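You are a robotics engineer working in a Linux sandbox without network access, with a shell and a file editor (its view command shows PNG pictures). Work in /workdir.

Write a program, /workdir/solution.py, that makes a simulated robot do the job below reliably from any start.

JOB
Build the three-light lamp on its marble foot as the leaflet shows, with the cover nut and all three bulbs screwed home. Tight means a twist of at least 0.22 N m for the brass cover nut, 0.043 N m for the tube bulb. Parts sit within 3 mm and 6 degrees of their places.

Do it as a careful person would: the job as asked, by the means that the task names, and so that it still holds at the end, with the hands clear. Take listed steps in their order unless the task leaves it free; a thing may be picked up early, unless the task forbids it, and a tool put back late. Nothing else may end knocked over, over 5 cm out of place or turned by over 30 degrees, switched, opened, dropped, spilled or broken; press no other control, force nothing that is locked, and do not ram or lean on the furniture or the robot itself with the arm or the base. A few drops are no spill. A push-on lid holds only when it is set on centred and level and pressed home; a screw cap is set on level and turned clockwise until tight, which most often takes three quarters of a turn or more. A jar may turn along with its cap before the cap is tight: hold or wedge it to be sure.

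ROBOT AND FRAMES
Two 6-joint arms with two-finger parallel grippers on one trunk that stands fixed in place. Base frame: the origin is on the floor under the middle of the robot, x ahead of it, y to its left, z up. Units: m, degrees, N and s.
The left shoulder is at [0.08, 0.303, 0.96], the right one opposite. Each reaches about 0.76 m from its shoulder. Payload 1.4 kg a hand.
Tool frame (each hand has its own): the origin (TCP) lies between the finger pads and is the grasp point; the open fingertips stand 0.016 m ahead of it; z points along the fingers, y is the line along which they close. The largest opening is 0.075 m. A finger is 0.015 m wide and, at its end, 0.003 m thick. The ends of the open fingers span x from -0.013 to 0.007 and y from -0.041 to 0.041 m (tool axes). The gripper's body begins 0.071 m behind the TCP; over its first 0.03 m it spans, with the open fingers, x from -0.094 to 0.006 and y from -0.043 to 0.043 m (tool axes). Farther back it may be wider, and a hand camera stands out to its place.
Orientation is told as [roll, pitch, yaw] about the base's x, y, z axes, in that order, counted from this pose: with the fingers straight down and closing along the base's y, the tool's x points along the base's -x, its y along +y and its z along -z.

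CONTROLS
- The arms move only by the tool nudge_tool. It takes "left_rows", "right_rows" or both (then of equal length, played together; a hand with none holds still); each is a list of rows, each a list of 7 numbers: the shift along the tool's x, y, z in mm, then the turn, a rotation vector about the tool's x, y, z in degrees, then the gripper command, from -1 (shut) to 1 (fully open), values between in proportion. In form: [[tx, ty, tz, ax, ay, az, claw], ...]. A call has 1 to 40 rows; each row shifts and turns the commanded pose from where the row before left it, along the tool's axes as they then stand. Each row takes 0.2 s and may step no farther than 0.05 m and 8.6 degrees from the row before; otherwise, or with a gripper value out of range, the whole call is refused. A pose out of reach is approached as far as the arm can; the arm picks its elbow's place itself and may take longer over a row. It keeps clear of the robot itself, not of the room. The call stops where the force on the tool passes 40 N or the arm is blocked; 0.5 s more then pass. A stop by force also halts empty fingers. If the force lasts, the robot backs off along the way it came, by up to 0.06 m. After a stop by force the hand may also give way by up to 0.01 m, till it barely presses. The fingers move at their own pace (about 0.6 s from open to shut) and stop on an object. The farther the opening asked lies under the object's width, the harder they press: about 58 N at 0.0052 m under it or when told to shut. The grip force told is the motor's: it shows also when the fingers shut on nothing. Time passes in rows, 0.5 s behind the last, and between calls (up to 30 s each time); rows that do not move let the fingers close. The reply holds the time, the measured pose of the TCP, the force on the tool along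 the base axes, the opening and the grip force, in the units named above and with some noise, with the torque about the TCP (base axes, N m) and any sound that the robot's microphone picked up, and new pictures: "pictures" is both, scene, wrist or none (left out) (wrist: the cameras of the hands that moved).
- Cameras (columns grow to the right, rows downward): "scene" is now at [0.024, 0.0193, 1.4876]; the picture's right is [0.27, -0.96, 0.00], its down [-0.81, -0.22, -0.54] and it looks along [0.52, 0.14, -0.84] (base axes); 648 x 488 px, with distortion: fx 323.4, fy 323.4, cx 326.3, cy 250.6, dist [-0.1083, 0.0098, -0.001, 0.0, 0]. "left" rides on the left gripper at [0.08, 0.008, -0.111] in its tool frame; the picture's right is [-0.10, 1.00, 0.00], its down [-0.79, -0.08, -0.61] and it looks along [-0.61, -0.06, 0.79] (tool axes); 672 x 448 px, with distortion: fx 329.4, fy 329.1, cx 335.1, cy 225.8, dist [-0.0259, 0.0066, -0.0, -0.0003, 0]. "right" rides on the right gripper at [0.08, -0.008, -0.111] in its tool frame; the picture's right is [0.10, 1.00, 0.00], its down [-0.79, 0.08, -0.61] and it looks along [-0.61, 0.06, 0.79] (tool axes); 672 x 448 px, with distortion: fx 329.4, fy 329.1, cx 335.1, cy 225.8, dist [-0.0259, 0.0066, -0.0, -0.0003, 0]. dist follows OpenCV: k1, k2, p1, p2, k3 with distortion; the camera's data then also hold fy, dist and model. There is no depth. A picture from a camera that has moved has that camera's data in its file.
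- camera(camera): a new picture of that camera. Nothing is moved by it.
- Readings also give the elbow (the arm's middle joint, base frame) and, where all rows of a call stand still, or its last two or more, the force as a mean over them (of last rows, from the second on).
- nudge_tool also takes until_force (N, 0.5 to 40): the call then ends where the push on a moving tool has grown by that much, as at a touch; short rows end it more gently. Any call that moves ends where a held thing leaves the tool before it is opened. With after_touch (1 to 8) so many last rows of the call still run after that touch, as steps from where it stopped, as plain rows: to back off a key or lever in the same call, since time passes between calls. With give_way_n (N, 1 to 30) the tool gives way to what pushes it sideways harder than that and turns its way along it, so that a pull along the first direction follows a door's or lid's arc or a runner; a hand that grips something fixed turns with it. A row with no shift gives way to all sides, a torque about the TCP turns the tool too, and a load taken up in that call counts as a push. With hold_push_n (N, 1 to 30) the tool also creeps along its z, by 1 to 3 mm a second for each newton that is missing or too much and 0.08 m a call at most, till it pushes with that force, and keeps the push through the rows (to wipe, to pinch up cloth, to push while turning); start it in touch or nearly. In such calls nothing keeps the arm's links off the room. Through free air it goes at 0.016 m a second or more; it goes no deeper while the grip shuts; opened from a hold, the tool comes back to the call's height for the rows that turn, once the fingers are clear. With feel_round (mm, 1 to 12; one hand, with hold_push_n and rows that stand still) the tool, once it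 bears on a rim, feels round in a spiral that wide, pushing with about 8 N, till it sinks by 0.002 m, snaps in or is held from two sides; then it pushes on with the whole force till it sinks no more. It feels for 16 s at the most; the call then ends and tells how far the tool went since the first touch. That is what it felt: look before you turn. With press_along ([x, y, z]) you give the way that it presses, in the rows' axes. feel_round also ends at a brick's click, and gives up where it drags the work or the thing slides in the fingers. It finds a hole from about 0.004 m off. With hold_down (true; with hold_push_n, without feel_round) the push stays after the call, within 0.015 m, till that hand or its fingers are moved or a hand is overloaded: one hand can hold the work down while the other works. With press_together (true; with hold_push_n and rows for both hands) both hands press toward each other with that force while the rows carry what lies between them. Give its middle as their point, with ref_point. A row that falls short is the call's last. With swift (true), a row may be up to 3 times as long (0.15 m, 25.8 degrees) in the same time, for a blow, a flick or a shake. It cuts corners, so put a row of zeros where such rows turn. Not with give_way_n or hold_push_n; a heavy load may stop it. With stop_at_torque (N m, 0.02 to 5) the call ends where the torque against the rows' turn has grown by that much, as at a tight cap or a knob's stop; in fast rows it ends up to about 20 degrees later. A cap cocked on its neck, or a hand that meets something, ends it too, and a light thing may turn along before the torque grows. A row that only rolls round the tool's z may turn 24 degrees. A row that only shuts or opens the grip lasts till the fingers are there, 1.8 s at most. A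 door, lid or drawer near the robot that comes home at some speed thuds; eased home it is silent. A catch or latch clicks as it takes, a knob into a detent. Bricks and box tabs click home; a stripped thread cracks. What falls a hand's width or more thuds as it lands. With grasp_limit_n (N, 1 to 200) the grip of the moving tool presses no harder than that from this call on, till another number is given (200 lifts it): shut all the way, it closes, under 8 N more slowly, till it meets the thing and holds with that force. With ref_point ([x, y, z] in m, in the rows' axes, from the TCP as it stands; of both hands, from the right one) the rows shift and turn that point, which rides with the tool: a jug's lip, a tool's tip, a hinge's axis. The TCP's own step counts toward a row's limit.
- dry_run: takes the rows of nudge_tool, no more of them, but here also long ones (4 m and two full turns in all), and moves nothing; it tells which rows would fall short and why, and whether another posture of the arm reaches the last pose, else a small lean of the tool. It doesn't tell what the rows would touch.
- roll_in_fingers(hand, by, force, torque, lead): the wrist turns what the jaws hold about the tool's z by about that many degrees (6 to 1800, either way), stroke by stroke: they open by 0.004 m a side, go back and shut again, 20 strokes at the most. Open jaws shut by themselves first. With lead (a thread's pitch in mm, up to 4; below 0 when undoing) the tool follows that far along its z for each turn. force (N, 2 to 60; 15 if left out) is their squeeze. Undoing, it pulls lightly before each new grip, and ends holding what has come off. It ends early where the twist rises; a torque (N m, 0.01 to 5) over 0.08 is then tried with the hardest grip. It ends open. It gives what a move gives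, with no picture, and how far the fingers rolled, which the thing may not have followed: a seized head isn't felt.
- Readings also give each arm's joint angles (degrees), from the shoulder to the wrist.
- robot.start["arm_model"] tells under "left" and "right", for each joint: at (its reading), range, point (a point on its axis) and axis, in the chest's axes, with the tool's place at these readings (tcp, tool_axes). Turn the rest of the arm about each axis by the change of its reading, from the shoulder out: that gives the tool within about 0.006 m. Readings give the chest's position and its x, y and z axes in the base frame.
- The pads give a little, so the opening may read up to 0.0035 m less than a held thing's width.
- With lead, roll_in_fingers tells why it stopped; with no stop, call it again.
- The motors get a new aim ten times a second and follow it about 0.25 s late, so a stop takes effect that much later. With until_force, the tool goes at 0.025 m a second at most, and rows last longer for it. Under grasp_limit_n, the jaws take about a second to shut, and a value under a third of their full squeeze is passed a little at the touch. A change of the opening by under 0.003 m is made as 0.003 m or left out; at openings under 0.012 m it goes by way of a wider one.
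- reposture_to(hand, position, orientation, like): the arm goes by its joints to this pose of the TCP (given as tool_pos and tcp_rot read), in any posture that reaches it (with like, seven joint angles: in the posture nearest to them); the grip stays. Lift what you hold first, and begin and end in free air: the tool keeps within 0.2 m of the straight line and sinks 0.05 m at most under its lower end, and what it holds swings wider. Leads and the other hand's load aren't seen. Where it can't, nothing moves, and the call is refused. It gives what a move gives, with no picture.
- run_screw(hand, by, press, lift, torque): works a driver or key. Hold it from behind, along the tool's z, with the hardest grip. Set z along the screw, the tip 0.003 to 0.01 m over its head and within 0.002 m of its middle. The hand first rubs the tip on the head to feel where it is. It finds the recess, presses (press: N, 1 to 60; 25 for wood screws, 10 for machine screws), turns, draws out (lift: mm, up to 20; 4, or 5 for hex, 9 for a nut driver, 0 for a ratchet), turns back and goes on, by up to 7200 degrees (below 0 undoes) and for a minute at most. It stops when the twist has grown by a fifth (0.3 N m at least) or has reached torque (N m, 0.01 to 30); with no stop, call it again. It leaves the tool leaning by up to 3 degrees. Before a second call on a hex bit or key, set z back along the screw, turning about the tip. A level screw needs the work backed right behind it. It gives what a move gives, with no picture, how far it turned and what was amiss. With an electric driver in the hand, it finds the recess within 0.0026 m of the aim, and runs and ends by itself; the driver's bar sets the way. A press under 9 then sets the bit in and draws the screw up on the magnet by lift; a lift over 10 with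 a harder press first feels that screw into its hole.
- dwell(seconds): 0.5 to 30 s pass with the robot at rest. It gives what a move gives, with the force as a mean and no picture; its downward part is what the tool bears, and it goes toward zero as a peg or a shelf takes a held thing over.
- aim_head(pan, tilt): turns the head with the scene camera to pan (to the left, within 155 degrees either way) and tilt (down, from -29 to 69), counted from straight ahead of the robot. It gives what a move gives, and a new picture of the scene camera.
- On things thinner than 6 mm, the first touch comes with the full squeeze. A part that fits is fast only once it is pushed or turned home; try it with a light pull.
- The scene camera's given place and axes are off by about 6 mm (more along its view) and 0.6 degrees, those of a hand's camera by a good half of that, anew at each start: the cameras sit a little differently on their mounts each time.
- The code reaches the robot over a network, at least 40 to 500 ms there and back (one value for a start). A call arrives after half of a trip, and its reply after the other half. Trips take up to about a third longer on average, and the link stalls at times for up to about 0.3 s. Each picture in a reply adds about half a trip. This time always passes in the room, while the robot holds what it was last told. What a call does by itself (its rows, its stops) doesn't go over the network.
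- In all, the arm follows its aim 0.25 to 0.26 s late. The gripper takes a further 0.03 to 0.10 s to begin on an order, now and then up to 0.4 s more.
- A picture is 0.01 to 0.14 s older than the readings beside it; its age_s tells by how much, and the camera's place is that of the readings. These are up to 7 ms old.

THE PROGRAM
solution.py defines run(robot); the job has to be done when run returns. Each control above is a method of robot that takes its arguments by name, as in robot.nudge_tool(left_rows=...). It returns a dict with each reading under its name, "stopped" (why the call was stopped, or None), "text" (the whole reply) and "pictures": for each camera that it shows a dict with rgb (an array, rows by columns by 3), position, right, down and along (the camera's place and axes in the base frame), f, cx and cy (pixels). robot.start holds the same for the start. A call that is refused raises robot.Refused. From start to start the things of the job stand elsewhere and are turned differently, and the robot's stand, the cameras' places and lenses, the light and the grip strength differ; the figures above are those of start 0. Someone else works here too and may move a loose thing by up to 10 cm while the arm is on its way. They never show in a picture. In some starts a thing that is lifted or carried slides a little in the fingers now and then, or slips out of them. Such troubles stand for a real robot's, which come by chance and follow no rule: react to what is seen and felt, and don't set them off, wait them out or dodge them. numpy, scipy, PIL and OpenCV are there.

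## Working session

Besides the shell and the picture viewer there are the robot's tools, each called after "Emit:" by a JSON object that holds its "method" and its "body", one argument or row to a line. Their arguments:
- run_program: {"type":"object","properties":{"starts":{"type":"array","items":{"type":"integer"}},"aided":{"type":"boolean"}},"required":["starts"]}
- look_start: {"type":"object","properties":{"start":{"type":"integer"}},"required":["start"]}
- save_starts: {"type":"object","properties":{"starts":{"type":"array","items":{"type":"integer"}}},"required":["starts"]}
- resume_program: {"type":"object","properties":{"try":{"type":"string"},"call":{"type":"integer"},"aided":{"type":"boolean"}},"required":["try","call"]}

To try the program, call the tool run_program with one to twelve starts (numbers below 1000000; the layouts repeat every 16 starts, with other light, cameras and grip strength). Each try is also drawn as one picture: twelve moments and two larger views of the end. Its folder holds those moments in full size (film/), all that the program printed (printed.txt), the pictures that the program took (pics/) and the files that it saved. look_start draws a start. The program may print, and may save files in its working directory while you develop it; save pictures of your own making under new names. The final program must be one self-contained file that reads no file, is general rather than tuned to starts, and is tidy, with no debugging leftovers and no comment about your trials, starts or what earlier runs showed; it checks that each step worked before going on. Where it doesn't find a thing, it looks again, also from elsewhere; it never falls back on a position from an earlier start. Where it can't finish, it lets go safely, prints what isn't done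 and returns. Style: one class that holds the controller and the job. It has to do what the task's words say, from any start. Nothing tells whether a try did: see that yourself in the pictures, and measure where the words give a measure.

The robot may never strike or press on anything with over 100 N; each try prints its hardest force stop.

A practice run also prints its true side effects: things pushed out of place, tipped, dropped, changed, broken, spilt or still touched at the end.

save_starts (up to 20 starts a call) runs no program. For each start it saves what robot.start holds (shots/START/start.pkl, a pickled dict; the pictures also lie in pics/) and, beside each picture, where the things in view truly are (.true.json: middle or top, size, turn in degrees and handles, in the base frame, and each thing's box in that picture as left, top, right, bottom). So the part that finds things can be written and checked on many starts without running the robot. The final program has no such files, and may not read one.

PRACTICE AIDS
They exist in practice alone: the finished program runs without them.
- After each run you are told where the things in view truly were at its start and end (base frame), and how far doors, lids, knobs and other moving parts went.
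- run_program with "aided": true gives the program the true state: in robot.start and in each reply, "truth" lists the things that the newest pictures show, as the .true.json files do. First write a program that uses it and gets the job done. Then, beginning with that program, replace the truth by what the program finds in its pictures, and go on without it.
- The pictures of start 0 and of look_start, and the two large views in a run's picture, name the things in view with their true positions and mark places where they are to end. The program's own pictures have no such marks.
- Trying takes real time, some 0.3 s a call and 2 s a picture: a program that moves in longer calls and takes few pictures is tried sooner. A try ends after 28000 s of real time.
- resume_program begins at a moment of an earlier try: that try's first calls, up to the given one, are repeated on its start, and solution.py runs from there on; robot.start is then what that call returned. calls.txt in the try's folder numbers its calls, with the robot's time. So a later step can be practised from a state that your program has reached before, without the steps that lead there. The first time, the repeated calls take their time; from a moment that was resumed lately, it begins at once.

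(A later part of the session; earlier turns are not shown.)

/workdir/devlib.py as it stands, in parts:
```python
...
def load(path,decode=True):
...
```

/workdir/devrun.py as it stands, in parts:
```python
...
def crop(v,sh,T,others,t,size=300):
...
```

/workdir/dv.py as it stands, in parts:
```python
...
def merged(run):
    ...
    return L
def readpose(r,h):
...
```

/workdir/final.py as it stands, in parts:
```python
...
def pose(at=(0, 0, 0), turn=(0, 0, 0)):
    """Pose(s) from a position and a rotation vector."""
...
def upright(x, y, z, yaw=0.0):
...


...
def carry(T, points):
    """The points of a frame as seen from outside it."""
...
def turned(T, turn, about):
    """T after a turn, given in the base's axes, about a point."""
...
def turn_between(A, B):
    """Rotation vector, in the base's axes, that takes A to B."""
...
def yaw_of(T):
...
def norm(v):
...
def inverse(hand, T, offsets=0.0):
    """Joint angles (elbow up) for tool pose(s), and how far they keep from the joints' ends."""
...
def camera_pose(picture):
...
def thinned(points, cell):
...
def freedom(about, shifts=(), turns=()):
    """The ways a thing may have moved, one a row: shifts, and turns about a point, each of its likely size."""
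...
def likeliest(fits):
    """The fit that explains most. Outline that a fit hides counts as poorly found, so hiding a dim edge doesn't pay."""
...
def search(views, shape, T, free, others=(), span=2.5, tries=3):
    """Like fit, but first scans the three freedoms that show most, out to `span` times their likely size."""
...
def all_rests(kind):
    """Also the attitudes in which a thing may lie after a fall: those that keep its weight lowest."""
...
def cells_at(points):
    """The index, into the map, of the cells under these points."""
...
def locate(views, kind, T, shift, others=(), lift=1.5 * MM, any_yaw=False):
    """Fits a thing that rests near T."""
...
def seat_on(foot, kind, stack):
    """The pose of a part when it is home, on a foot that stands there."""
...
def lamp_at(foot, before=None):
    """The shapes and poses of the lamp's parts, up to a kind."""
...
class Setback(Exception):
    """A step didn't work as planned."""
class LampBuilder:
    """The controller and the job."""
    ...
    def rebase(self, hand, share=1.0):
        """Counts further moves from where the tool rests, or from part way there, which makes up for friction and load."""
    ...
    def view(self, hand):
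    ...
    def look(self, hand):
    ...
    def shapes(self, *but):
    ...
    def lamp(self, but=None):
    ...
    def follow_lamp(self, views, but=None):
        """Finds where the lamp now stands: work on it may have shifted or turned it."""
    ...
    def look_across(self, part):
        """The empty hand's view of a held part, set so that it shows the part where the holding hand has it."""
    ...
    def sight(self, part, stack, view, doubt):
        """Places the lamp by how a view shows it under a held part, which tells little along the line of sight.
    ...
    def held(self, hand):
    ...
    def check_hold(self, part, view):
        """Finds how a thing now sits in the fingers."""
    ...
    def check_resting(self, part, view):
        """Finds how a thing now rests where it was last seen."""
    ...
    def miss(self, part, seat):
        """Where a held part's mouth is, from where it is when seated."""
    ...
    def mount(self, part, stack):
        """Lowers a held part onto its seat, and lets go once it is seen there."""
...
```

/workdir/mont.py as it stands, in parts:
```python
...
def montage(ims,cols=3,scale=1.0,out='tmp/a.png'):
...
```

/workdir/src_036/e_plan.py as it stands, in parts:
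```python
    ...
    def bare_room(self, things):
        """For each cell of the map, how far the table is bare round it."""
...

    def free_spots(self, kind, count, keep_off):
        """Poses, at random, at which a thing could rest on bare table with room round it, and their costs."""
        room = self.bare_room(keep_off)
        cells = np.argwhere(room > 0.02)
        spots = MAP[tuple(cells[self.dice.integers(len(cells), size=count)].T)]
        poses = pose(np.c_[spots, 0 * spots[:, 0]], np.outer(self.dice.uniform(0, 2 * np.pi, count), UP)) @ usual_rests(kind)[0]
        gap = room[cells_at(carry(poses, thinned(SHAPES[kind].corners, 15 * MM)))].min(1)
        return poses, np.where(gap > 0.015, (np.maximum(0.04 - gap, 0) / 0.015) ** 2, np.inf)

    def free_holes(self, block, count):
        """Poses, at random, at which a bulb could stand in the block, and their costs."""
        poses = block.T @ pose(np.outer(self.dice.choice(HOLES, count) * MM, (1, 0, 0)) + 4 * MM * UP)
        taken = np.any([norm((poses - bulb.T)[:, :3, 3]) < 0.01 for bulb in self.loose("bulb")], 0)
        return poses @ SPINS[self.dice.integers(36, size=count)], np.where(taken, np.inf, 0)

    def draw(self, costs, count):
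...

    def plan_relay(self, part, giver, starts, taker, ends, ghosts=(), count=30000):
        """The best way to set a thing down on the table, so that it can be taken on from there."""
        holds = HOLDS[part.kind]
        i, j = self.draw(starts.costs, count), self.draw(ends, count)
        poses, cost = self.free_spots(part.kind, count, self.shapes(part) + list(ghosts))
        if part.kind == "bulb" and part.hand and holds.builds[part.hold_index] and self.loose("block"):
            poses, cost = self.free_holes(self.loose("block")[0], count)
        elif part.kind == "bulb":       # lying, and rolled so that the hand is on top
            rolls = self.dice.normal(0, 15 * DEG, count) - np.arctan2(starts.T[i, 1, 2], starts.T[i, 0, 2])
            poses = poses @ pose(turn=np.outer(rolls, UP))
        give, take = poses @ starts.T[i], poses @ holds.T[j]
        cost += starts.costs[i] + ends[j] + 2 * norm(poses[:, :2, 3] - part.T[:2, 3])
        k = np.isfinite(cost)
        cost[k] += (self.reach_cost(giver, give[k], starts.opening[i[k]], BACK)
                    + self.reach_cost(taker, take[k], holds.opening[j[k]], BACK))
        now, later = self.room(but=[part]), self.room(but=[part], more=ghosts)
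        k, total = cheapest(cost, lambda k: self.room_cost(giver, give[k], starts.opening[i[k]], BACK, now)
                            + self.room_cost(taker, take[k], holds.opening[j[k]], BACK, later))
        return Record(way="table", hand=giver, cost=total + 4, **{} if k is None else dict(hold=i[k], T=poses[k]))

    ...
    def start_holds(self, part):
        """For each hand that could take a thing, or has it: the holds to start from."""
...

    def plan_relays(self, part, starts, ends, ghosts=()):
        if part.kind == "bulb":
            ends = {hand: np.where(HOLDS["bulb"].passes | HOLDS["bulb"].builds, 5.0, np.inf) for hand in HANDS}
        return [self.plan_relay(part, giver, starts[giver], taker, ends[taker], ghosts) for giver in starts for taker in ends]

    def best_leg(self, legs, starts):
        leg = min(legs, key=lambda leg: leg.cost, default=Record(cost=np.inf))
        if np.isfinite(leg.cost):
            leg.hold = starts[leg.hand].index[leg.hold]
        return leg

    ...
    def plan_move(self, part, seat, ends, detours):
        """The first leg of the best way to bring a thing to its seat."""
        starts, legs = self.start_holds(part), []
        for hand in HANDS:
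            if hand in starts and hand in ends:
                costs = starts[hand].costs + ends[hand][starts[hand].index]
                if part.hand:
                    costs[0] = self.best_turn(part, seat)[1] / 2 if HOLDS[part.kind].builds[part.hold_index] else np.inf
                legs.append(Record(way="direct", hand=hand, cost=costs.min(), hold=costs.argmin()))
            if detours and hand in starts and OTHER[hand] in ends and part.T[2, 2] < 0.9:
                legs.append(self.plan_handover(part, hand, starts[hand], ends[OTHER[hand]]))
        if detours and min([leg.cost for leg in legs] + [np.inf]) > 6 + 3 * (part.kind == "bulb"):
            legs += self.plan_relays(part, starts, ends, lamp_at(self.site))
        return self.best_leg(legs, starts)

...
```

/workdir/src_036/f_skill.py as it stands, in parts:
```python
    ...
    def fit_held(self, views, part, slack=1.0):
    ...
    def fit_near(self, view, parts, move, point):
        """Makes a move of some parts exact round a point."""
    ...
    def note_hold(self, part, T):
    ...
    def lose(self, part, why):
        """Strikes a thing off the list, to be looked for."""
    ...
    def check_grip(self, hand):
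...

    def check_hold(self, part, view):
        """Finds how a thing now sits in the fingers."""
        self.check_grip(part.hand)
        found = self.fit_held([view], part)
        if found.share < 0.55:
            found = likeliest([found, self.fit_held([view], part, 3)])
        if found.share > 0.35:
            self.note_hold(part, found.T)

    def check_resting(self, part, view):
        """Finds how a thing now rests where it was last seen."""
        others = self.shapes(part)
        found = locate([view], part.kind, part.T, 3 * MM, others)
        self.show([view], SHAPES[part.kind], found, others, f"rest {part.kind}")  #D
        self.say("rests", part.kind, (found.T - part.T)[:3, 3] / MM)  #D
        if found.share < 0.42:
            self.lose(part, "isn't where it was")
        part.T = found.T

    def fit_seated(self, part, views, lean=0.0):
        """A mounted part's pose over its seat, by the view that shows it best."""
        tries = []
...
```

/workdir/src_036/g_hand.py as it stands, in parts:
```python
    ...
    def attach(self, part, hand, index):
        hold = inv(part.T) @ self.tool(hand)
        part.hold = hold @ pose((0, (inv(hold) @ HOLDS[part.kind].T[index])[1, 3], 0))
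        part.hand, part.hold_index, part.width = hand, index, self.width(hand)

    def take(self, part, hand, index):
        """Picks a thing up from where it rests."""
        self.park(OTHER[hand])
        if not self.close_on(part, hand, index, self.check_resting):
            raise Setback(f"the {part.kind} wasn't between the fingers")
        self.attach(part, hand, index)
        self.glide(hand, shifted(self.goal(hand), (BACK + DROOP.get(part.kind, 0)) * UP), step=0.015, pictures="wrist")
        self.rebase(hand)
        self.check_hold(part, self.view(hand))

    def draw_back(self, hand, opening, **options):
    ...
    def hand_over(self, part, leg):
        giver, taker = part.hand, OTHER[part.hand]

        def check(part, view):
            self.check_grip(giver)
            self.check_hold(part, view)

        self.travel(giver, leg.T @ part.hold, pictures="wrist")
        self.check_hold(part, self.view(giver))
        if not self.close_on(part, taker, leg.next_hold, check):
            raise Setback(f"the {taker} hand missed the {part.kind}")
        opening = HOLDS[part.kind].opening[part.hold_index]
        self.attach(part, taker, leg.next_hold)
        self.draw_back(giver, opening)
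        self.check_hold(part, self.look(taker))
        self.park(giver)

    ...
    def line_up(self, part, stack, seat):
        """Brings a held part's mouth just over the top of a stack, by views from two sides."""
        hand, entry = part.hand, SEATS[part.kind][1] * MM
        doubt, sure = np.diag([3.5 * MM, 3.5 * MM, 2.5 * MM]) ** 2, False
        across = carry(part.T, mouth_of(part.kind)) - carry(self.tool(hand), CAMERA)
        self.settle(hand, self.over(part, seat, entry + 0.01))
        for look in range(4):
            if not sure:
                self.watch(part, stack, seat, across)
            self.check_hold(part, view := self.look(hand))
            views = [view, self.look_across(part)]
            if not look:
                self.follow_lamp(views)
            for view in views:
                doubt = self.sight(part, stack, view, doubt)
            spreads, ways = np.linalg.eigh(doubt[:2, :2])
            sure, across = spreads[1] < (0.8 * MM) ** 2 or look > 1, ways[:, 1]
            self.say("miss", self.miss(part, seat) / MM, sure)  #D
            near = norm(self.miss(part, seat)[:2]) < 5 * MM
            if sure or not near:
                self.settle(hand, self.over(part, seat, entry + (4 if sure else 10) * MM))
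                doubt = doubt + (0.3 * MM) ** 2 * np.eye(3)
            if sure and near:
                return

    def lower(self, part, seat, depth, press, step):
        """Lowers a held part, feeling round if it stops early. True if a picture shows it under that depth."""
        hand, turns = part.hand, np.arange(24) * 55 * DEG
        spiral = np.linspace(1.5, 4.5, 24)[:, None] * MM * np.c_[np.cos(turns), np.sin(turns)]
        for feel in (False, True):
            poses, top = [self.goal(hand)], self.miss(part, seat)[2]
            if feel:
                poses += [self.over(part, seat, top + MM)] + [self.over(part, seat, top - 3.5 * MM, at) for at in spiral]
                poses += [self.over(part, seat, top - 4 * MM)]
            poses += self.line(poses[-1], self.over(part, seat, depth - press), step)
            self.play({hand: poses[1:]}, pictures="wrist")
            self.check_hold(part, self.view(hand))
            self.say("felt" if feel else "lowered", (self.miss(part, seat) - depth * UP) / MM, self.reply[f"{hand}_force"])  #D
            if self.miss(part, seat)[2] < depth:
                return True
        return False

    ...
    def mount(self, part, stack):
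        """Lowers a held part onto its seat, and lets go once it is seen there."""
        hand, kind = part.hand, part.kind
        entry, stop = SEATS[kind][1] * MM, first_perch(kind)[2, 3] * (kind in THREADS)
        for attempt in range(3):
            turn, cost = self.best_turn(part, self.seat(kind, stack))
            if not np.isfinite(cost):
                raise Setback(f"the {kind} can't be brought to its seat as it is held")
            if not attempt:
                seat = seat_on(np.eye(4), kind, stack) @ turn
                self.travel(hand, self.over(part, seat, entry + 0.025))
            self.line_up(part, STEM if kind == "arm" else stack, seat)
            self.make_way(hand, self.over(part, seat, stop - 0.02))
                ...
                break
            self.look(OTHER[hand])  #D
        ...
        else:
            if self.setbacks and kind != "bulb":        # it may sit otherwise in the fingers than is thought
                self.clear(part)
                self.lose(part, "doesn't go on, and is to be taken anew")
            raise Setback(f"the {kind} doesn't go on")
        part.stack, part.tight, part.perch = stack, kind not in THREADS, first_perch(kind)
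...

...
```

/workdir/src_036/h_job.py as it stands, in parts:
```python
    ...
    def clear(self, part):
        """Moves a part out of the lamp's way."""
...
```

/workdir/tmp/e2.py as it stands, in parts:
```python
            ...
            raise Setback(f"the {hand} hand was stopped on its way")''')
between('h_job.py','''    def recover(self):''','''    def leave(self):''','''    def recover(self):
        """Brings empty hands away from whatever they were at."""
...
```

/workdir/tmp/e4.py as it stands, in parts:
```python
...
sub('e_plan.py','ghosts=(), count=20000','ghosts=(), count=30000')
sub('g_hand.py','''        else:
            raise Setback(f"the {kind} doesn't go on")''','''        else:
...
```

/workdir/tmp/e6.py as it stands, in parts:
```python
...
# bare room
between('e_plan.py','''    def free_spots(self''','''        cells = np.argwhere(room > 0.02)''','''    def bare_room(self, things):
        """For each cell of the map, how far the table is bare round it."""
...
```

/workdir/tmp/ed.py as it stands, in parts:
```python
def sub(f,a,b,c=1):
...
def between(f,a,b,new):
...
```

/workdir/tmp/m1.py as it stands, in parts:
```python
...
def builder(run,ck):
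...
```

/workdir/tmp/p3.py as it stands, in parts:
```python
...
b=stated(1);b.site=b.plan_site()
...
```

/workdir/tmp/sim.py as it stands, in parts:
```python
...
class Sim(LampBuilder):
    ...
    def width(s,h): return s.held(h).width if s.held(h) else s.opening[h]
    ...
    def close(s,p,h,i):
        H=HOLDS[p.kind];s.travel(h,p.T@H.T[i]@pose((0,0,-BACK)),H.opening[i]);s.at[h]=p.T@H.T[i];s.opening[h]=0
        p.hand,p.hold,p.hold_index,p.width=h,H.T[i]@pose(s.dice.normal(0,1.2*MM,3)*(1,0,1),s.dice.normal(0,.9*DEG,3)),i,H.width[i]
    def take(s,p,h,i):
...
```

View /workdir/tmp/a.png

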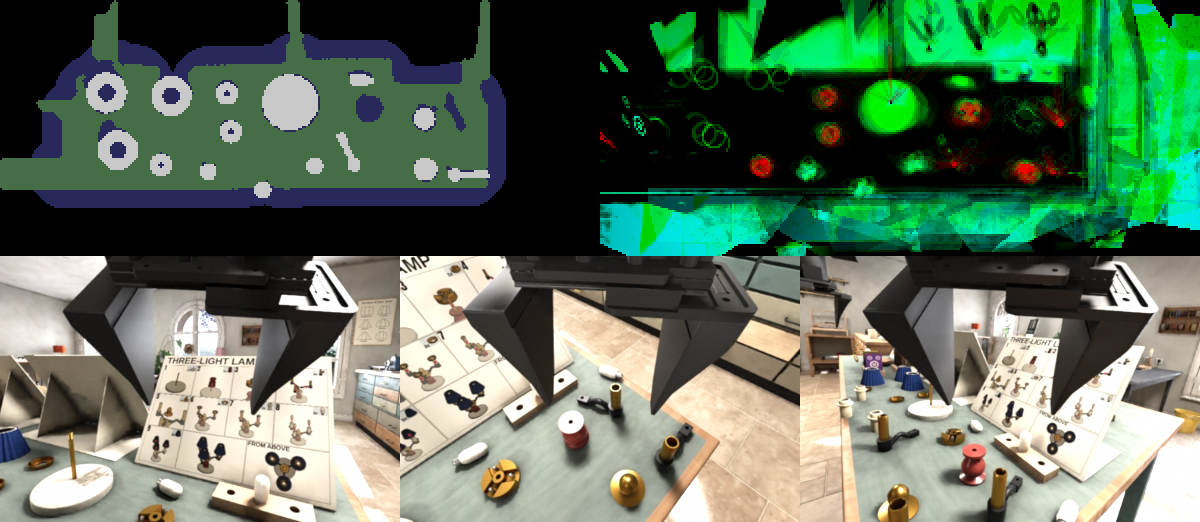

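```bash
cd /workdir && grep -n "=====" runs/037_start73/dev.txt | cut -c1-80 | tail -9; cat > tmp/p1.py <<'E'
"""pseudo-log from the pictures of a final run"""
import sys,json;sys.path.insert(0,'/workdir/tmp')
from m1 import *
def pseudo(run,ref):
    L=merged('runs/'+ref);mount={h:inv(readpose(L[1],h))@camera_pose(L[1]['pictures'][h]) for h in HANDS}
    def at(n,h,r,width):
        J=json.load(open(f'/workdir/runs/{run}/pics/{n:03d}_{h}.json'));J['rgb']=cv2.imread(f'/workdir/runs/{run}/pics/{n:03d}_{h}.png')[...,::-1].copy()
        T=camera_pose(J)@inv(mount[h]);u,_,v=np.linalg.svd(T[:3,:3]);T[:3,:3]=u@v;q=np.degrees(inverse(h,T)[0])
        return {**r,'pictures':{h:J},h+'_tool_pos':T[:3,3],h+'_tcp_rot':Rotation.from_matrix((T@FINGERS_DOWN)[:3,:3]).as_euler('xyz',degrees=True),h+'_joint angles':np.insert(q,2,0),h+'_gripper_width':width}
    return at,L
E
n=$(grep "===== mount arm" runs/037_start73/dev.txt | tail -1 | cut -d' ' -f1); echo $n; ./lg runs/037_start73 $((n-10)) $((n+25)) all | cut -c1-170
```

```text
171:91 ===== mount hub 3 clock 289.1 real 409 cpu 38
207:105 ===== arm 0 clock 316.2 real 458 cpu 39
218:113 ===== mount arm 0 clock 343.4 real 488 cpu 42
265:130 ===== arm 1 clock 378.5 real 553 cpu 44
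284:145 ===== arm 1 clock 426.1 real 614 cpu 51
294:152 ===== mount arm 1 clock 450.2 real 639 cpu 55
329:165 ===== arm 2 clock 477.2 real 686 cpu 56
339:172 ===== mount arm 2 clock 498.0 real 707 cpu 58
374:185 ===== stop clock 523.4 real 753 cpu 59
172awk: fatal: cannot open file `runs/runs/037_start73/dev.txt' for reading: No such file or directory
```

```bash
cd /workdir && ./lg 037_start73 165 186 all | cut -c1-150; cat > tmp/p2.py <<'E'
import sys;sys.path.insert(0,'/workdir/tmp')
from p1 import *
from devrun import crop
at,L=pseudo('036_start73','037_start73');b=builder('037_start73',172);ims=[]
def show(s,views,shape,found,others,t):
    print('  fit',t,views[0].hand[0],round(found.share,2),round(found.length),found.amounts);ims.append(crop(views[0],shape,found.T,others,f'{t} {found.share:.2f}',224))
LampBuilder.show=show
r=L[172];p=b.held('right');print(p.hold_index,inv(p.hold)[:3,3],[ (q.kind,q.stack) for q in b.lamp()])
b.reply=r=at(218,'right',r,.039);v=b.view('right');p.hand=None
p.T=upright(.478,-.124,TABLE,-73*DEG)@pose((.035,0,0));b.check_resting(p,v)
tool=b.tool('right')@pose((0,0,.025));p.hold=inv(p.T)@tool;p.hand='right';p.width=.017
b.reply=r=at(221,'right',r,.017);p.T=b.tool('right')@inv(p.hold);b.check_hold(p,b.view('right'))
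seat=seat_on(np.eye(4),'arm',2);doubt=np.diag([3.5*MM,3.5*MM,2.5*MM])**2
for k,(a,c) in enumerate([(226,227),(229,230),(232,233)]):
    r=at(c,'left',r,.075);rl=r['pictures'];b.reply=r=at(a,'right',r,.017);p.T=b.tool('right')@inv(p.hold)
    b.check_hold(p,v:=b.view('right'));b.reply={**r,'pictures':rl};b.look=lambda h:b.view(h)
    views=[v,b.look_across(p)]
    if not k: b.follow_lamp(views)
    for v in views: doubt=b.sight(p,STEM,v,doubt)
    print('MISS',b.miss(p,seat)/MM)
montage(ims[:18],6)
E
python tmp/p2.py
```

```text
165   fit parts4 l 0.71 1661 [-0.2  0.4  1.3  0.5]
165 lamp [-0.5  1.2  2. ] 1.08 0.71 1
165   fit parts3 l 0.71 1226 [-0.  -0.1 -0.3  0.1  0.5 -0.9]
165   fit seated l 0.74 793 [ 0.3 -0.2  0.3  0.   0.   0.6]
165 seated [-0.6  1.4 -3.3] 3.0 0.74 793
165   fit parts3 r 0.63 1193 [-1.2  0.7 -1.9  0.7  0.2 -0.6]
165   fit seated r 0.63 556 [0.1 0.9 0.2 0.  0.  0.2]
165 seated [ 0.8 -0.4 -3.4] 3.0 0.63 556
165 ===== arm 2 clock 477.2 real 686 cpu 56
165 leg arm direct right 0.01
167   fit rest arm r 0.76 934 [-0.  -0.   0.1  0.1]
167 rests arm [0.  0.  0.1]
168 settle right [-0.5 -0.3 -0.8] [ 0.1  0.1 -0.3]
169   fit rest arm r 0.73 1119 [ 0.1 -0.3  0.2 -0. ]
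169 rests arm [ 0.1 -0.9  0.3]
171 gripped arm right 22.0 [-0.3  0.9 -1. ] -0.6 39.6
172   fit held arm r 0.78 1209 [ 0.7 -0.8 -0.6 -0.4 -0.7  0.1  0.1]
172 hold moved arm [-0.7 -0.1 -0.5] [-0.6 -2.  -0.2]
172 ===== mount arm 2 clock 498.0 real 707 cpu 58
174 settle right [ 0.5 -0.6  4.2] [ 0.1 -0.4  0. ]
175 settle right [ 0.7 -0.2  1.9] [ 0.3 -0.1 -0. ]
175 view left 3.32 [-116.2   26.    25.5]
177   fit held arm r 0.77 1201 [-0.3  0.1 -0.1  0.1 -0.  -0.  -0. ]
177 hold moved arm [-0.7 -0.  -0.1] [ 0.1 -0.1  0. ]
178   fit across l 0.61 437 [-1.1  0.1  0.5  0.9  0.4]
178   fit parts5 r 0.62 1736 [-0.1  0.5 -0.1  0.2]
178 lamp [-0.2  1.5 -0.2] 0.41 0.62 1
178   fit parts3 r 0.76 841 [-0.1 -0.  -0.2 -0.5  0.1 -1.2]
178   fit held arm r 0.76 1203 [ 0.2 -0.1 -0.3 -0.1 -0.1  0.   0. ]
178   fit near r 0.72 571 [-0.1 -0.2 -0.   0.7 -0.3 -0.1]
178   fit near r 0.86 435 [-0.3  0.3  0.4  0.9 -0.2 -1.2]
178 sight right [-0.5  0.  -1. ] [-0.9  0.1 -0.5] [0.2 1.5]
178   fit parts3 l 0.58 823 [-1.5 -1.2 -0.7 -0.4  1.  -1.2]
178   fit held arm l 0.65 445 [-0.5  0.   0.4  0.5  0.6 -0.2  0. ]
178   fit near l 0.51 329 [-0.1  0.4 -0.7  0.  -0.3  0.2]
178   fit near l 0.67 196 [ 0.   0.  -0.  -0.3  0.1 -0.1]
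178 sight left [-1.4 -0.2  1.2] [-1.1  0.1  1.4] [0.2 0.2]
178 miss [ 0.9  4.  28.2] True
179 settle right [ 0.9 -0.1  1.5] [-0.1 -0.5  0. ]
181   fit held arm r 0.73 1159 [-0.  -0.1  0.1 -0.   0.   0.   0. ]
181 hold moved arm [ 0.1 -0.   0.2] [-0.   0.1  0. ]
181 lowered [-0.2  0.5 -5.1] [0.0, -1.2, 0.6]
182   fit held arm r 0.73 1143 [-0.1  0.2  0.3  0.1  0.1 -0.  -0.1]
182 hold moved arm [-0.   0.   0.6] [0.2 0.3 0.3]
182 lowered [-0.5  1.1 -4.2] [-0.9, 0.1, 3.4]
185   fit parts5 r 0.73 1812 [-0.   0.2  0.8  0.1]
185 lamp [-0.1  0.7  1.2] 0.14 0.73 1
185   fit parts3 r 0.77 907 [ 0.2 -0.2 -1.  -0.2  0.3 -0.8]
185   fit seated r 0.76 894 [ 0.1 -0.1  0.4  0.   0.   0.7]
185 seated [-0.   2.  -2.9] 3.0 0.76 894
185   fit parts3 l 0.67 716 [-0.2 -3.3 -1.5  0.1  1.  -0.5]
185   fit seated l 0.49 459 [-0.2 -0.2  0.5  0.   0.   0.5]
185 seated [ 0.3  1.1 -2.7] 2.99 0.49 459
185 ===== stop clock 523.4 real 753 cpu 59
510 [ 0.  -0.   0.1] [('foot', 3), ('column', 3), ('hub', 3), ('arm', 0), ('arm', 1)]
  fit rest arm r 0.64 855 [ 1.5  0.3 -1.6  0.4]
rests arm [ 5.8  1.3 -2.3]
  fit held arm r 0.15 820 [ 0.  -0.4  0.4  1.   0.7 -0.2 -0.6]
  fit held arm r 0.28 797 [ 1.  -0.2  1.4  0.7 -1.2  0.3 -0.4]
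  fit held arm r 0.18 814 [ 0.3 -0.4  1.   0.3 -0.   0.2 -0.8]
  fit held arm r 0.2 842 [ 0.8 -0.2  0.8  0.4 -0.7  0.  -0.2]
  fit across l 0.19 273 [-1.4 -2.5  0.2  0.1  0.1]
  fit parts5 r 0.68 1745 [-0.4  0.1  0.  -0.5]
lamp [-1.3  0.2  0.1] -0.9896111820569296 0.682430181114723 1
  fit parts3 r 0.79 876 [ 0.1 -0.  -0.2 -0.2 -0.1 -0.5]
  fit held arm r 0.18 814 [ 0.3 -0.4  1.   0.3 -0.   0.2 -0.8]
  fit parts3 l 0.65 1216 [-0.3 -0.8  0.5 -0.6  0.8 -0.7]
  fit held arm l 0.2 244 [ 0.6 -0.5 -0.6  0.8  1.9 -0.3 -0. ]
MISS [70.4 76.  30.8]
  fit held arm r 0.19 783 [ 0.5 -0.4  0.8  0.2 -1.3  0.4 -1.1]
  fit held arm r 0.21 777 [ 0.5 -0.1  0.9  0.4 -0.8  0.4 -0.5]
  fit across l 0.13 196 [ 0.7 -0.4  0.  -0.1 -0.1]
  fit parts3 r 0.78 876 [ 0.1 -0.  -0.2 -0.2 -0.1 -0.6]
  fit held arm r 0.19 783 [ 0.5 -0.4  0.8  0.2 -1.3  0.4 -1.1]
  fit parts3 l 0.63 1257 [ 0.3 -0.6  0.3  0.4  0.3 -0.4]
  fit held arm l 0.13 197 [-0.3  0.  -0.  -0.  -0.3  0.1 -0.1]
MISS [70.4 76.1 30.8]
  fit held arm r 0.16 816 [ 0.5 -0.4  0.8  0.3  0.   0.3 -0.9]
  fit held arm r 0.21 842 [ 0.5 -0.2  1.   0.1 -0.2  0.3 -0.3]
  fit across l 0.13 401 [-1.2  2.  -0.  -0.3 -0.1]
  fit parts3 r 0.78 871 [ 0.1 -0.  -0.2 -0.2 -0.1 -0.6]
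  fit held arm r 0.16 816 [ 0.5 -0.4  0.8  0.3  0.   0.3 -0.9]
  fit parts3 l 0.64 1347 [ 0.3 -0.6  0.5 -0.3  1.1 -0.4]
  fit held arm l 0.15 417 [-0.8  0.3  0.6 -0.4 -1.3  0.3 -0.3]
MISS [70.3 76.1 30.9]
```

View /workdir/tmp/a.png

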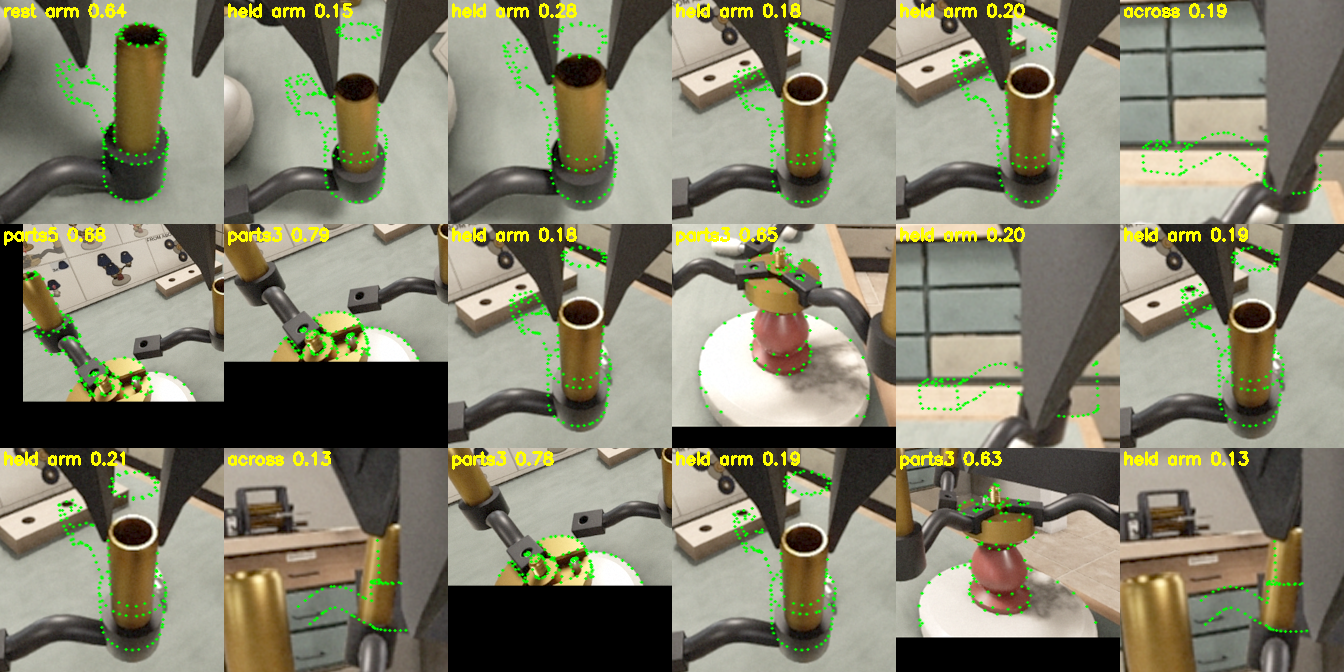

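```bash
cd /workdir && cat > tmp/s1.py <<'E'
import re,glob,numpy as np,collections
sh=collections.defaultdict(list)
for f in sorted(glob.glob('/workdir/runs/03[457]_*/dev.txt')):
    Ls=open(f).read().split('\n');run=f.split('/')[-2]
    for i,l in enumerate(Ls):
        if 'hold moved' in l:
            v=[np.array(x.split(),float) for x in re.findall(r'\[(.*?)\]',l)]
            if np.linalg.norm(v[0])>5 or np.linalg.norm(v[1])>7: print(run,l,'|',' '.join(Ls[i-1].split()[4:7]))
        m=re.match(r'(\d+)\s+fit held (\w+) (\w) ([-\d.]+) (\d+)',l)
        if m and ('hold moved' in Ls[i+1]): sh[m[2]].append(float(m[4]))
        elif m and float(m[4])<.36 and re.match(m[1]+r'\s+fit held',Ls[i-1]): print(run,'UNSEEN',l[:60])
for k,v in sh.items(): print(k,len(v),np.percentile(v,[0,1,5,25,50]).round(2))
E
python tmp/s1.py | cut -c1-140; grep -B12 -A3 "hand was stopped" runs/037_start69/dev.txt | cut -c1-220
```

```text
034_start26 683 hold moved shade [-8.2 -0.2  3. ] [-0.3 -5.3  0.1] | l 0.63 1170
034_start26 686 hold moved shade [ 7.4  0.3 -2.1] [-0.2  5.1  0.2] | l 0.66 1103
034_start26 689 hold moved shade [-5.5 -0.2  2.3] [ 0.1 -3.7  0.3] | l 0.64 1147
034_start28 452 hold moved bulb [-2.4  0.3  4.5] [-0.3 -1.  -0.2] | r 0.7 315
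034_start28 614 hold moved shade [ 5.9  0.4 -2.2] [-0.1  4.6 -0.1] | l 0.59 1065
034_start28 618 hold moved shade [-8.1 -0.5  2.6] [ 0.2 -5.5 -0.2] | l 0.59 1158
034_start28 626 hold moved shade [10.8  0.1 -4.2] [-0.1  8.8 -0.4] | l 0.56 1032
034_start29 619 hold moved shade [ 7.3  0.9 -2.1] [-0.4  5.8  0.4] | l 0.65 1076
034_start29 622 hold moved shade [-4.8 -0.3  1.6] [ 0.1 -3.3 -0.1] | l 0.63 1162
034_start31 404 hold moved bulb [ 5.3 -0.3  5.6] [ 0.2 -0.4 -0.3] | l 0.83 238
034_start31 422 hold moved bulb [7.6 0.8 7.1] [-0.4  2.3  0.4] | l 0.4 187
034_start31 472 hold moved bulb [ 7.2 -3.9  2.5] [ 1.4 -3.   1.4] | l 0.57 219
034_start32 31 hold moved foot [-2.1  1.   5.4] [-0.4 -2.7  0.1] | l 0.77 966
034_start32 666 hold moved shade [ 4.5  0.2 -2.2] [-0.2  3.6 -0.1] | l 0.64 947
034_start32 670 hold moved shade [-7.1 -0.3  2.9] [ 0.1 -5.5 -0.2] | l 0.68 985
034_start43 65 hold moved column [4.  0.1 3.8] [-0.2 -0.8 -0.5] | r 0.75 938
035_start33 397 hold moved bulb [-3.  -0.8  5.5] [ 0.9 -0.9  0.2] | l 0.52 260
035_start33 401 hold moved bulb [4.6 0.4 6. ] [-0.2  1.1  0.7] | l 0.5 221
035_start33 402 hold moved bulb [-13.9  -1.5   8.2] [  0.4 -13.5   0.1] | l 0.57 200
035_start33 467 hold moved bulb [1.2 0.4 5.2] [-0.1  1.5  0.1] | l 0.78 222
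035_start33 613 hold moved shade [ 2.  -0.3  5.3] [ 0.1 -0.7 -0.2] | l 0.67 983
035_start33 624 hold moved shade [ 8.2  0.  -4.2] [-0.   5.6  0.1] | l 0.72 931
035_start36 425 hold moved bulb [3.8 0.3 4.8] [-0.2  0.6  0.6] | l 0.9 255
035_start36 514 hold moved bulb [ 6.3  1.  -2.1] [-0.9  6.2  0.2] | l 0.58 230
035_start37 519 hold moved bulb [ 4.7 -1.1  3. ] [ 0.4  1.4 -0.1] | l 0.86 257
035_start37 535 hold moved bulb [-4.9 -1.   7. ] [ 0.5 -7.9 -1. ] | l 0.59 196
035_start37 536 hold moved bulb [-4.5  0.1  2.1] [ 0.1 -9.1 -1.4] | l 0.6 222
035_start40 647 hold moved shade [ 6.  -0.  -5.7] [ 0.   8.3 -0.3] | l 0.74 920
035_start40 687 hold moved shade [ 5.7  0.3 -2.4] [-0.1  3.6  0. ] | l 0.62 1022
037_start89 32 hold moved bulb [-0.9  1.  10.9] [-0.3  8.1 -1.5] | r 0.64 178
nut 86 [0.62 0.63 0.64 0.68 0.73]
bulb 430 [0.4  0.43 0.51 0.63 0.71]
foot 48 [0.75 0.75 0.77 0.81 0.84]
column 104 [0.68 0.68 0.7  0.74 0.76]
hub 104 [0.57 0.6  0.64 0.68 0.72]
arm 409 [0.58 0.6  0.65 0.71 0.75]
cup 202 [0.56 0.63 0.66 0.72 0.78]
sleeve 197 [0.56 0.57 0.6  0.67 0.7 ]
shade 240 [0.51 0.53 0.58 0.62 0.65]
156 lamp [0.6 0.7 1.4] 1.19 0.71 1
156   fit parts3 r 0.78 808 [-0.2 -0.   0.1  0.   0.3 -0.2]
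156   fit seated r 0.78 912 [ 0.1 -0.2  0.5  0.   0.  -0.2]
156 seated [ 0.2 -0.3 -2.8] 3.0 0.78 912
156   fit parts3 l 0.69 1454 [-0.8  0.4  0.2 -0.6  0.5 -0.9]
156   fit seated l 0.64 408 [ 0.4 -0.1  0.3  0.   0.   0.1]
156 seated [ 0.1  0.9 -3.3] 3.0 0.64 408
156 ===== arm 1 clock 412.7 real 609 cpu 51
156 leg arm direct left 1.43
158   fit rest arm l 0.78 943 [-0.1  0.3 -0.5  0.2]
158 rests arm [-0.2  0.2 -0.8]
159   !! ['left hand out of reach, approached as far as the arm can: row 8 (row 8: the arm would meet the other arm; short by 0.004 m and 2.0 degrees)']
159 SETBACK the left hand was stopped
162 ===== arm 1 clock 433.3 real 627 cpu 51
162 leg arm direct left 2.3
163   fit rest arm l 0.72 991 [-0.2  0.   0.3  0. ]
```

```bash
cd /workdir && cat tmp/ed.py && cat > tmp/e7.py <<'E'
import sys;sys.path.insert(0,'/workdir/tmp')
from ed import *
between('f_skill.py','    def fit_held(self','    def fit_near(','''    def fit_held(self, views, part, slack=1.0, move=np.eye(4)):
        tool, T = self.tool(part.hand), move @ part.T
        axes = slack * tool[:3, :3].T
        turns = list(axes * np.array([[1.2], [3], [1.2]]) * DEG) + [3 * DEG * T[:3, 2]] * (part.kind in SYMMETRY)
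        free = freedom(tool[:3, 3], axes * np.array([[2], [0.8], [2]]) * MM, turns)
        found = search(views, SHAPES[part.kind], T, free, self.shapes(part))
        self.show(views, SHAPES[part.kind], found, self.shapes(part), f"held {part.kind}")  #D
        return found

''')
E
python tmp/e7.py; grep -n "def fit_held" -A9 src/f_skill.py | head -14
python - <<'E'
s=open('/workdir/tmp/p2.py').read()
a=s.index("p.T=upright(.478");c=s.index("tool=b.tool('right')")
s=s[:a]+'''T0=upright(.478,-.124,TABLE,-73*DEG)@pose((.035,0,0))
f=max([locate([v],'arm',T0@upright(0,0,0,y*DEG),3*MM,b.shapes(p)) for y in range(0,360,20)],key=lambda f:f.share*f.length);p.T=f.T;print(f.share,f.T[:3,3],yaw_of(f.T)/DEG);b.check_resting(p,v)
'''+s[c:s.index("seat=seat_on")]+'''
for n in (221,226):
  b.reply=r=at(n,'right',r,.017);p.T=b.tool('right')@inv(p.hold);v=b.view('right')
  for d in (0,10,20,30):
    f=b.fit_held([v],p,1.5,pose((0,0,-d*MM)));print(n,d,(f.T-p.T)[:3,3]/MM,turn_between(p.T,f.T)/DEG,inv(f.T)@b.tool('right')@(0,0,0,1)/MM)
montage(ims[:12],6)
'''
open('/workdir/tmp/p3.py','w').write(s)
E
python tmp/p3.py
```

```text
def sub(f,a,b,c=1):
    f='/workdir/src/'+f;s=open(f).read();assert a in s,(f,a);open(f,'w').write(s.replace(a,b,c))
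def between(f,a,b,new):
    f='/workdir/src/'+f;s=open(f).read();i=s.index(a);j=s.index(b,i) if b else len(s);open(f,'w').write(s[:i]+new+s[j:])
53:    def fit_held(self, views, part, slack=1.0, move=np.eye(4)):
54-        tool, T = self.tool(part.hand), move @ part.T
55-        axes = slack * tool[:3, :3].T
56-        turns = list(axes * np.array([[1.2], [3], [1.2]]) * DEG) + [3 * DEG * T[:3, 2]] * (part.kind in SYMMETRY)
57-        free = freedom(tool[:3, 3], axes * np.array([[2], [0.8], [2]]) * MM, turns)
58-        found = search(views, SHAPES[part.kind], T, free, self.shapes(part))
59-        self.show(views, SHAPES[part.kind], found, self.shapes(part), f"held {part.kind}")  #D
60-        return found
61-
62-    def fit_near(self, view, parts, move, point):
510 [ 0.  -0.   0.1] [('foot', 3), ('column', 3), ('hub', 3), ('arm', 0), ('arm', 1)]
0.7852031430129058 [ 0.5 -0.2  0.7] 14.663909760689023
  fit rest arm r 0.79 1129 [ 0.   0.1 -0.2 -0. ]
rests arm [ 0.   0.1 -0.3]
  fit held arm r 0.22 1190 [ 1.2 -0.6  1.4  0.6 -0.2 -0.7  1.2]
  fit held arm r 0.27 1087 [ 0.8 -0.1  1.8  0.4 -1.1 -0.1 -0. ]
  fit held arm r 0.25 1166 [ 0.6 -0.5  1.6  1.  -0.4 -1.2  1.2]
221 0 [ 3.6  1.  -5.3] [ 1.  -2.7  5.1] [   0.3    1.6   65.8 1000. ]
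  fit held arm r 0.38 1062 [ 0.1  0.1  2.   1.2 -1.4 -0.  -0.7]
221 10 [  5.1   8.7 -15.3] [ 5.4 -3.6 -2.9] [  -0.    -0.2   76.2 1000. ]
  fit held arm r 0.62 1017 [ 0.1  0.4  2.1  1.3 -2.3  0.7 -2. ]
221 20 [  7.5  15.5 -24.7] [ 9.5 -4.6 -8.1] [   0.2   -0.3   86.5 1000. ]
  fit held arm r 0.55 1038 [ 0.2  0.5 -0.7  1.2 -2.8 -0.2 -0.5]
221 30 [  7.8  16.7 -26.6] [11.5 -5.5 -2.1] [   1.2    2.    88.6 1000. ]
  fit held arm r 0.28 1184 [ 0.9 -0.3  0.5 -0.1  0.2  0.2 -0.3]
226 0 [-1.9  2.3 -2.5] [ 1.   0.4 -1.1] [   1.2    3.1   63.1 1000. ]
  fit held arm r 0.33 1086 [-0.5 -0.1  0.6  0.3 -0.7  0.2 -0.5]
226 10 [  3.5  -5.1 -11.2] [-2.8 -1.9 -2.2] [  -0.4   -0.2   71.9 1000. ]
  fit held arm r 0.48 1027 [ 0.9 -0.   2.2  0.4 -2.3  0.3 -0.8]
226 20 [  9.2 -12.2 -25.9] [-8.2 -6.4 -3.2] [   0.9    2.1   87.6 1000. ]
  fit held arm r 0.55 992 [ 0.2  0.2 -0.3  0.4 -2.6  0.3 -0.7]
226 30 [ 10.8 -14.1 -27.7] [-9.3 -7.3 -2.9] [   1.1    2.2   89.8 1000. ]
```

View /workdir/tmp/a.png

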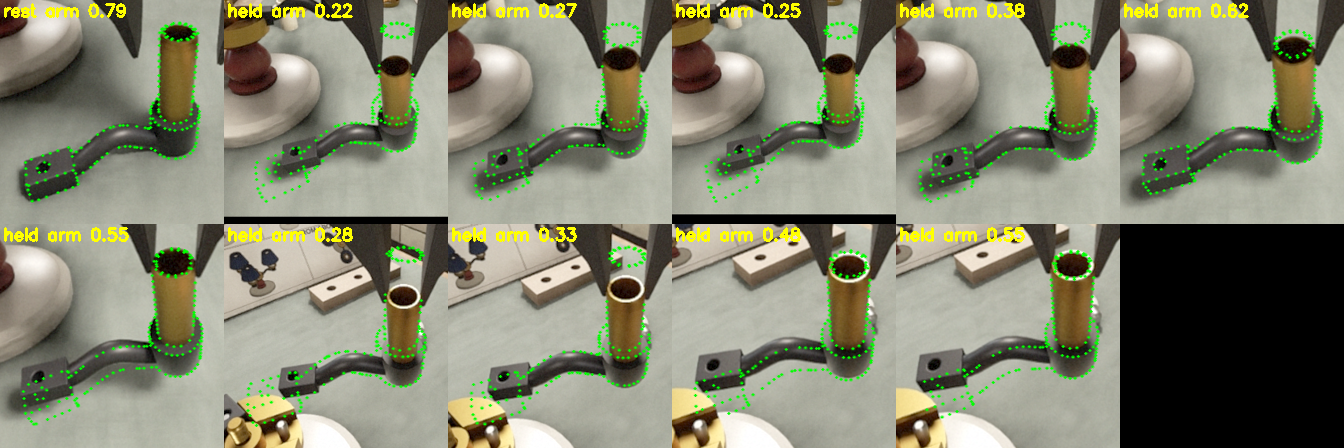

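```bash
cd /workdir
cat > tmp/e8.py <<'E'
import sys;sys.path.insert(0,'/workdir/tmp')
from ed import *
between('f_skill.py','    def check_hold(self','    def check_resting(','''    def check_hold(self, part, view):
        """Finds how a thing now sits in the fingers. The hold is firm if it is seen about where it was taken."""
        self.check_grip(part.hand)
        tool, needed = self.tool(part.hand), 0.39 if part.kind == "bulb" else 0.5
        fits = [self.fit_held([view], part)]
        if fits[0].share < 0.55:
            fits.append(self.fit_held([view], part, 3))
        if likeliest(fits).share < needed:
            down = tool[:3, 1] * tool[2, 1] - UP
            fits += [self.fit_held([view], part, 2, turned(pose(slide * MM * down), swing * DEG * tool[:3, 1], tool[:3, 3]))
                     for slide in (0, 12, 24) for swing in (0, -20, 20)]
        if (found := likeliest(fits)).share > 0.35:
            self.note_hold(part, found.T)
        part.firm = found.share > needed and norm((part.hold - HOLDS[part.kind].T[part.hold_index])[:3, 3]) < 14 * MM

    def check_firm(self, part, view):
        self.check_hold(part, view)
        if not part.firm:
            raise Setback(f"the {part.kind} has shifted in the fingers")

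''')
sub('g_hand.py','''        self.rebase(hand)
        self.check_hold(part, self.view(hand))
''','''        self.rebase(hand)
        self.check_firm(part, self.view(hand))
''')
sub('g_hand.py','part.hand, part.hold_index, part.width = hand, index, self.width(hand)','part.hand, part.hold_index, part.width, part.firm = hand, index, self.width(hand), True')
sub('g_hand.py','''        self.check_hold(part, self.view(giver))''','''        self.check_firm(part, self.view(giver))''')
sub('g_hand.py','''            self.check_hold(part, view := self.look(hand))''','''            self.check_firm(part, view := self.look(hand))''')
sub('g_hand.py','''            if self.miss(part, seat)[2] < depth:
                return True
        return False''','''            if not part.firm or self.miss(part, seat)[2] < depth:
                return part.firm
        return False''')
sub('g_hand.py','''                self.clear(part)
                self.lose(part, "doesn't go on, and is to be taken anew")
''','''                self.clear(part)
                self.lose(part, "doesn't go on, and is to be taken anew")
''')
# planning
sub('e_plan.py','''        starts, legs = self.start_holds(part), []
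        for hand in HANDS:
''','''        starts, legs = self.start_holds(part), []
        for hand in HANDS if not part.hand or part.firm else ():
''')
between('e_plan.py','    def free_spots(','    def free_holes(','''    def free_spots(self, kind, rests, count, keep_off):
        """Poses, at random, at which a thing could rest on bare table with room round it, and their costs."""
        room = self.bare_room(keep_off)
        cells = np.argwhere(room > 0.02)
        spots = MAP[tuple(cells[self.dice.integers(len(cells), size=count)].T)]
        poses = pose(np.c_[spots, 0 * spots[:, 0]], np.outer(self.dice.uniform(0, 2 * np.pi, count), UP))
        poses = poses @ np.array(rests)[self.dice.integers(len(rests), size=count)]
        gap = room[cells_at(carry(poses, thinned(SHAPES[kind].corners, 15 * MM)))].min(1)
        return poses, np.where(gap > 0.015, (np.maximum(0.04 - gap, 0) / 0.015) ** 2, np.inf)

''')
sub('e_plan.py','def plan_relay(self, part, giver, starts, taker, ends, ghosts=(), count=30000):','def plan_relay(self, part, giver, starts, taker, ends, rests, count=30000):')
sub('e_plan.py','''        holds = HOLDS[part.kind]
        i, j = self.draw(starts.costs, count), self.draw(ends, count)
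        poses, cost = self.free_spots(part.kind, count, self.shapes(part) + list(ghosts))''','''        holds, ghosts = HOLDS[part.kind], lamp_at(self.site)
        i, j = self.draw(starts.costs, count), self.draw(ends, count)
        poses, cost = self.free_spots(part.kind, rests, count, self.shapes(part) + ghosts)''')
sub('e_plan.py','''        elif part.kind == "bulb":       # lying, and rolled so that the hand is on top''','''        elif part.kind != "arm" and rests[0][2, 2] < 0.9:       # lying, and rolled so that the hand is on top''')
between('e_plan.py','    def plan_relays(','    def best_leg(','''    def plan_relays(self, part, starts, ends):
        """Ways to stand a thing on the table or, failing that, to lay it so that it can be stood up from there."""
        holds, rests = HOLDS[part.kind], all_rests(part.kind)
        if part.kind == "bulb":
            ends = dict.fromkeys(HANDS, np.where(holds.passes | holds.builds, 5.0, np.inf))
        legs = [self.plan_relay(part, giver, starts[giver], taker, ends[taker], rests[:1]) for giver in starts for taker in ends]
        if rests[1:] and not any(np.isfinite(leg.cost) for leg in legs):
            ends = np.where(holds.clear & (holds.tilt >= 0) & (holds.tilt < 61 * DEG), 8 + holds.doubt + 3 * holds.tilt, np.inf)
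            legs = [self.plan_relay(part, giver, starts[giver], taker, ends, rests[1:]) for giver in starts for taker in HANDS]
        return legs

''')
sub('e_plan.py','self.plan_relays(part, starts, ends, lamp_at(self.site))','self.plan_relays(part, starts, ends)')
sub('h_job.py','self.plan_relays(part, starts, ends, lamp_at(self.site))','self.plan_relays(part, starts, ends)')
E
python tmp/e8.py && sed -i 's/p.hand,p.hold,p.hold_index,p.width=h,/p.firm=True;p.hand,p.hold,p.hold_index,p.width=h,/' tmp/sim.py && python - <<'E'
import sys;sys.path.insert(0,'/workdir')
from dv import *
for k in GRIPS: print(k,[(round(np.degrees(np.arccos(r[2,2]))),round(r[2,0],2),round(r[2,1],2),round(carry(r,SHAPES[k].centre)[2]*1000-740)) for r in all_rests(k)])
E
(timeout 500 python tmp/f1.py 2 shade > tmp/o1.txt 2>&1 &); timeout 500 python tmp/f1.py 1 arm | cut -c1-400; sleep 5; cat tmp/o1.txt | cut -c1-400
```

```text
foot [(0, np.float64(0.0), np.float64(0.0), 13)]
column [(0, np.float64(0.0), np.float64(0.0), 27), (94, np.float64(-1.0), np.float64(0.0), 23), (180, np.float64(-0.0), np.float64(0.0), 31)]
hub [(0, np.float64(0.0), np.float64(0.0), 8), (180, np.float64(-0.0), np.float64(0.0), 13)]
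arm [(0, np.float64(0.0), np.float64(0.0), 28), (96, np.float64(0.1), np.float64(0.99), 13), (96, np.float64(0.1), np.float64(-0.99), 13)]
nut [(0, np.float64(0.0), np.float64(0.0), 11), (114, np.float64(-0.91), np.float64(0.0), 21)]
cup [(0, np.float64(0.0), np.float64(0.0), 4), (180, np.float64(-0.0), np.float64(0.0), 6)]
sleeve [(0, np.float64(0.0), np.float64(0.0), 28), (82, np.float64(-0.99), np.float64(0.0), 18), (180, np.float64(-0.0), np.float64(0.0), 22)]
shade [(0, np.float64(0.0), np.float64(0.0), 37), (106, np.float64(-0.96), np.float64(0.0), 36), (180, np.float64(-0.0), np.float64(0.0), 32)]
bulb [(90, np.float64(-1.0), np.float64(0.0), 12)]
arm 0 lean 0 x up 0.0 OK 0.34,-0.19 dR1 | OK 0.34,-0.13 dL0 | OK 0.40,-0.10 dL1 | OK 0.44,-0.16 tR5 dR1
arm 1 lean 96 x up 0.1 FAIL 0.30,-0.09 x x x x x x x x | FAIL 0.41,-0.16 x x x x x x x x | OK 0.27,-0.11 tR11 dR1 | FAIL 0.26,-0.10 x x x x x x x x
arm 2 lean 96 x up 0.1 OK 0.40,-0.12 tR15 dR1 | FAIL 0.31,-0.10 x x x x x x tR29 tR15 | OK 0.28,-0.21 tL13 dL0 | FAIL 0.33,-0.16 x x x x x x tR29 tR15
shade 0 lean 0 x up 0.0 OK 0.45,-0.12 dR2 | OK 0.45,0.33 dL1 | OK 0.51,0.26 dL1 | OK 0.54,0.43 dL1
shade 1 lean 106 x up -0.96 OK 0.41,0.34 tL8 dL1 | OK 0.51,0.36 tL8 dL1 | OK 0.37,0.41 tL8 dL1 | FAIL 0.36,0.17 x x x x x x x x
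shade 2 lean 180 x up -0.0 FAIL 0.51,0.15 x x x x x x x x | FAIL 0.42,0.47 x x x x x x x x | FAIL 0.38,0.24 x x x x x x x x | FAIL 0.44,0.27 x x x x x x x x
```

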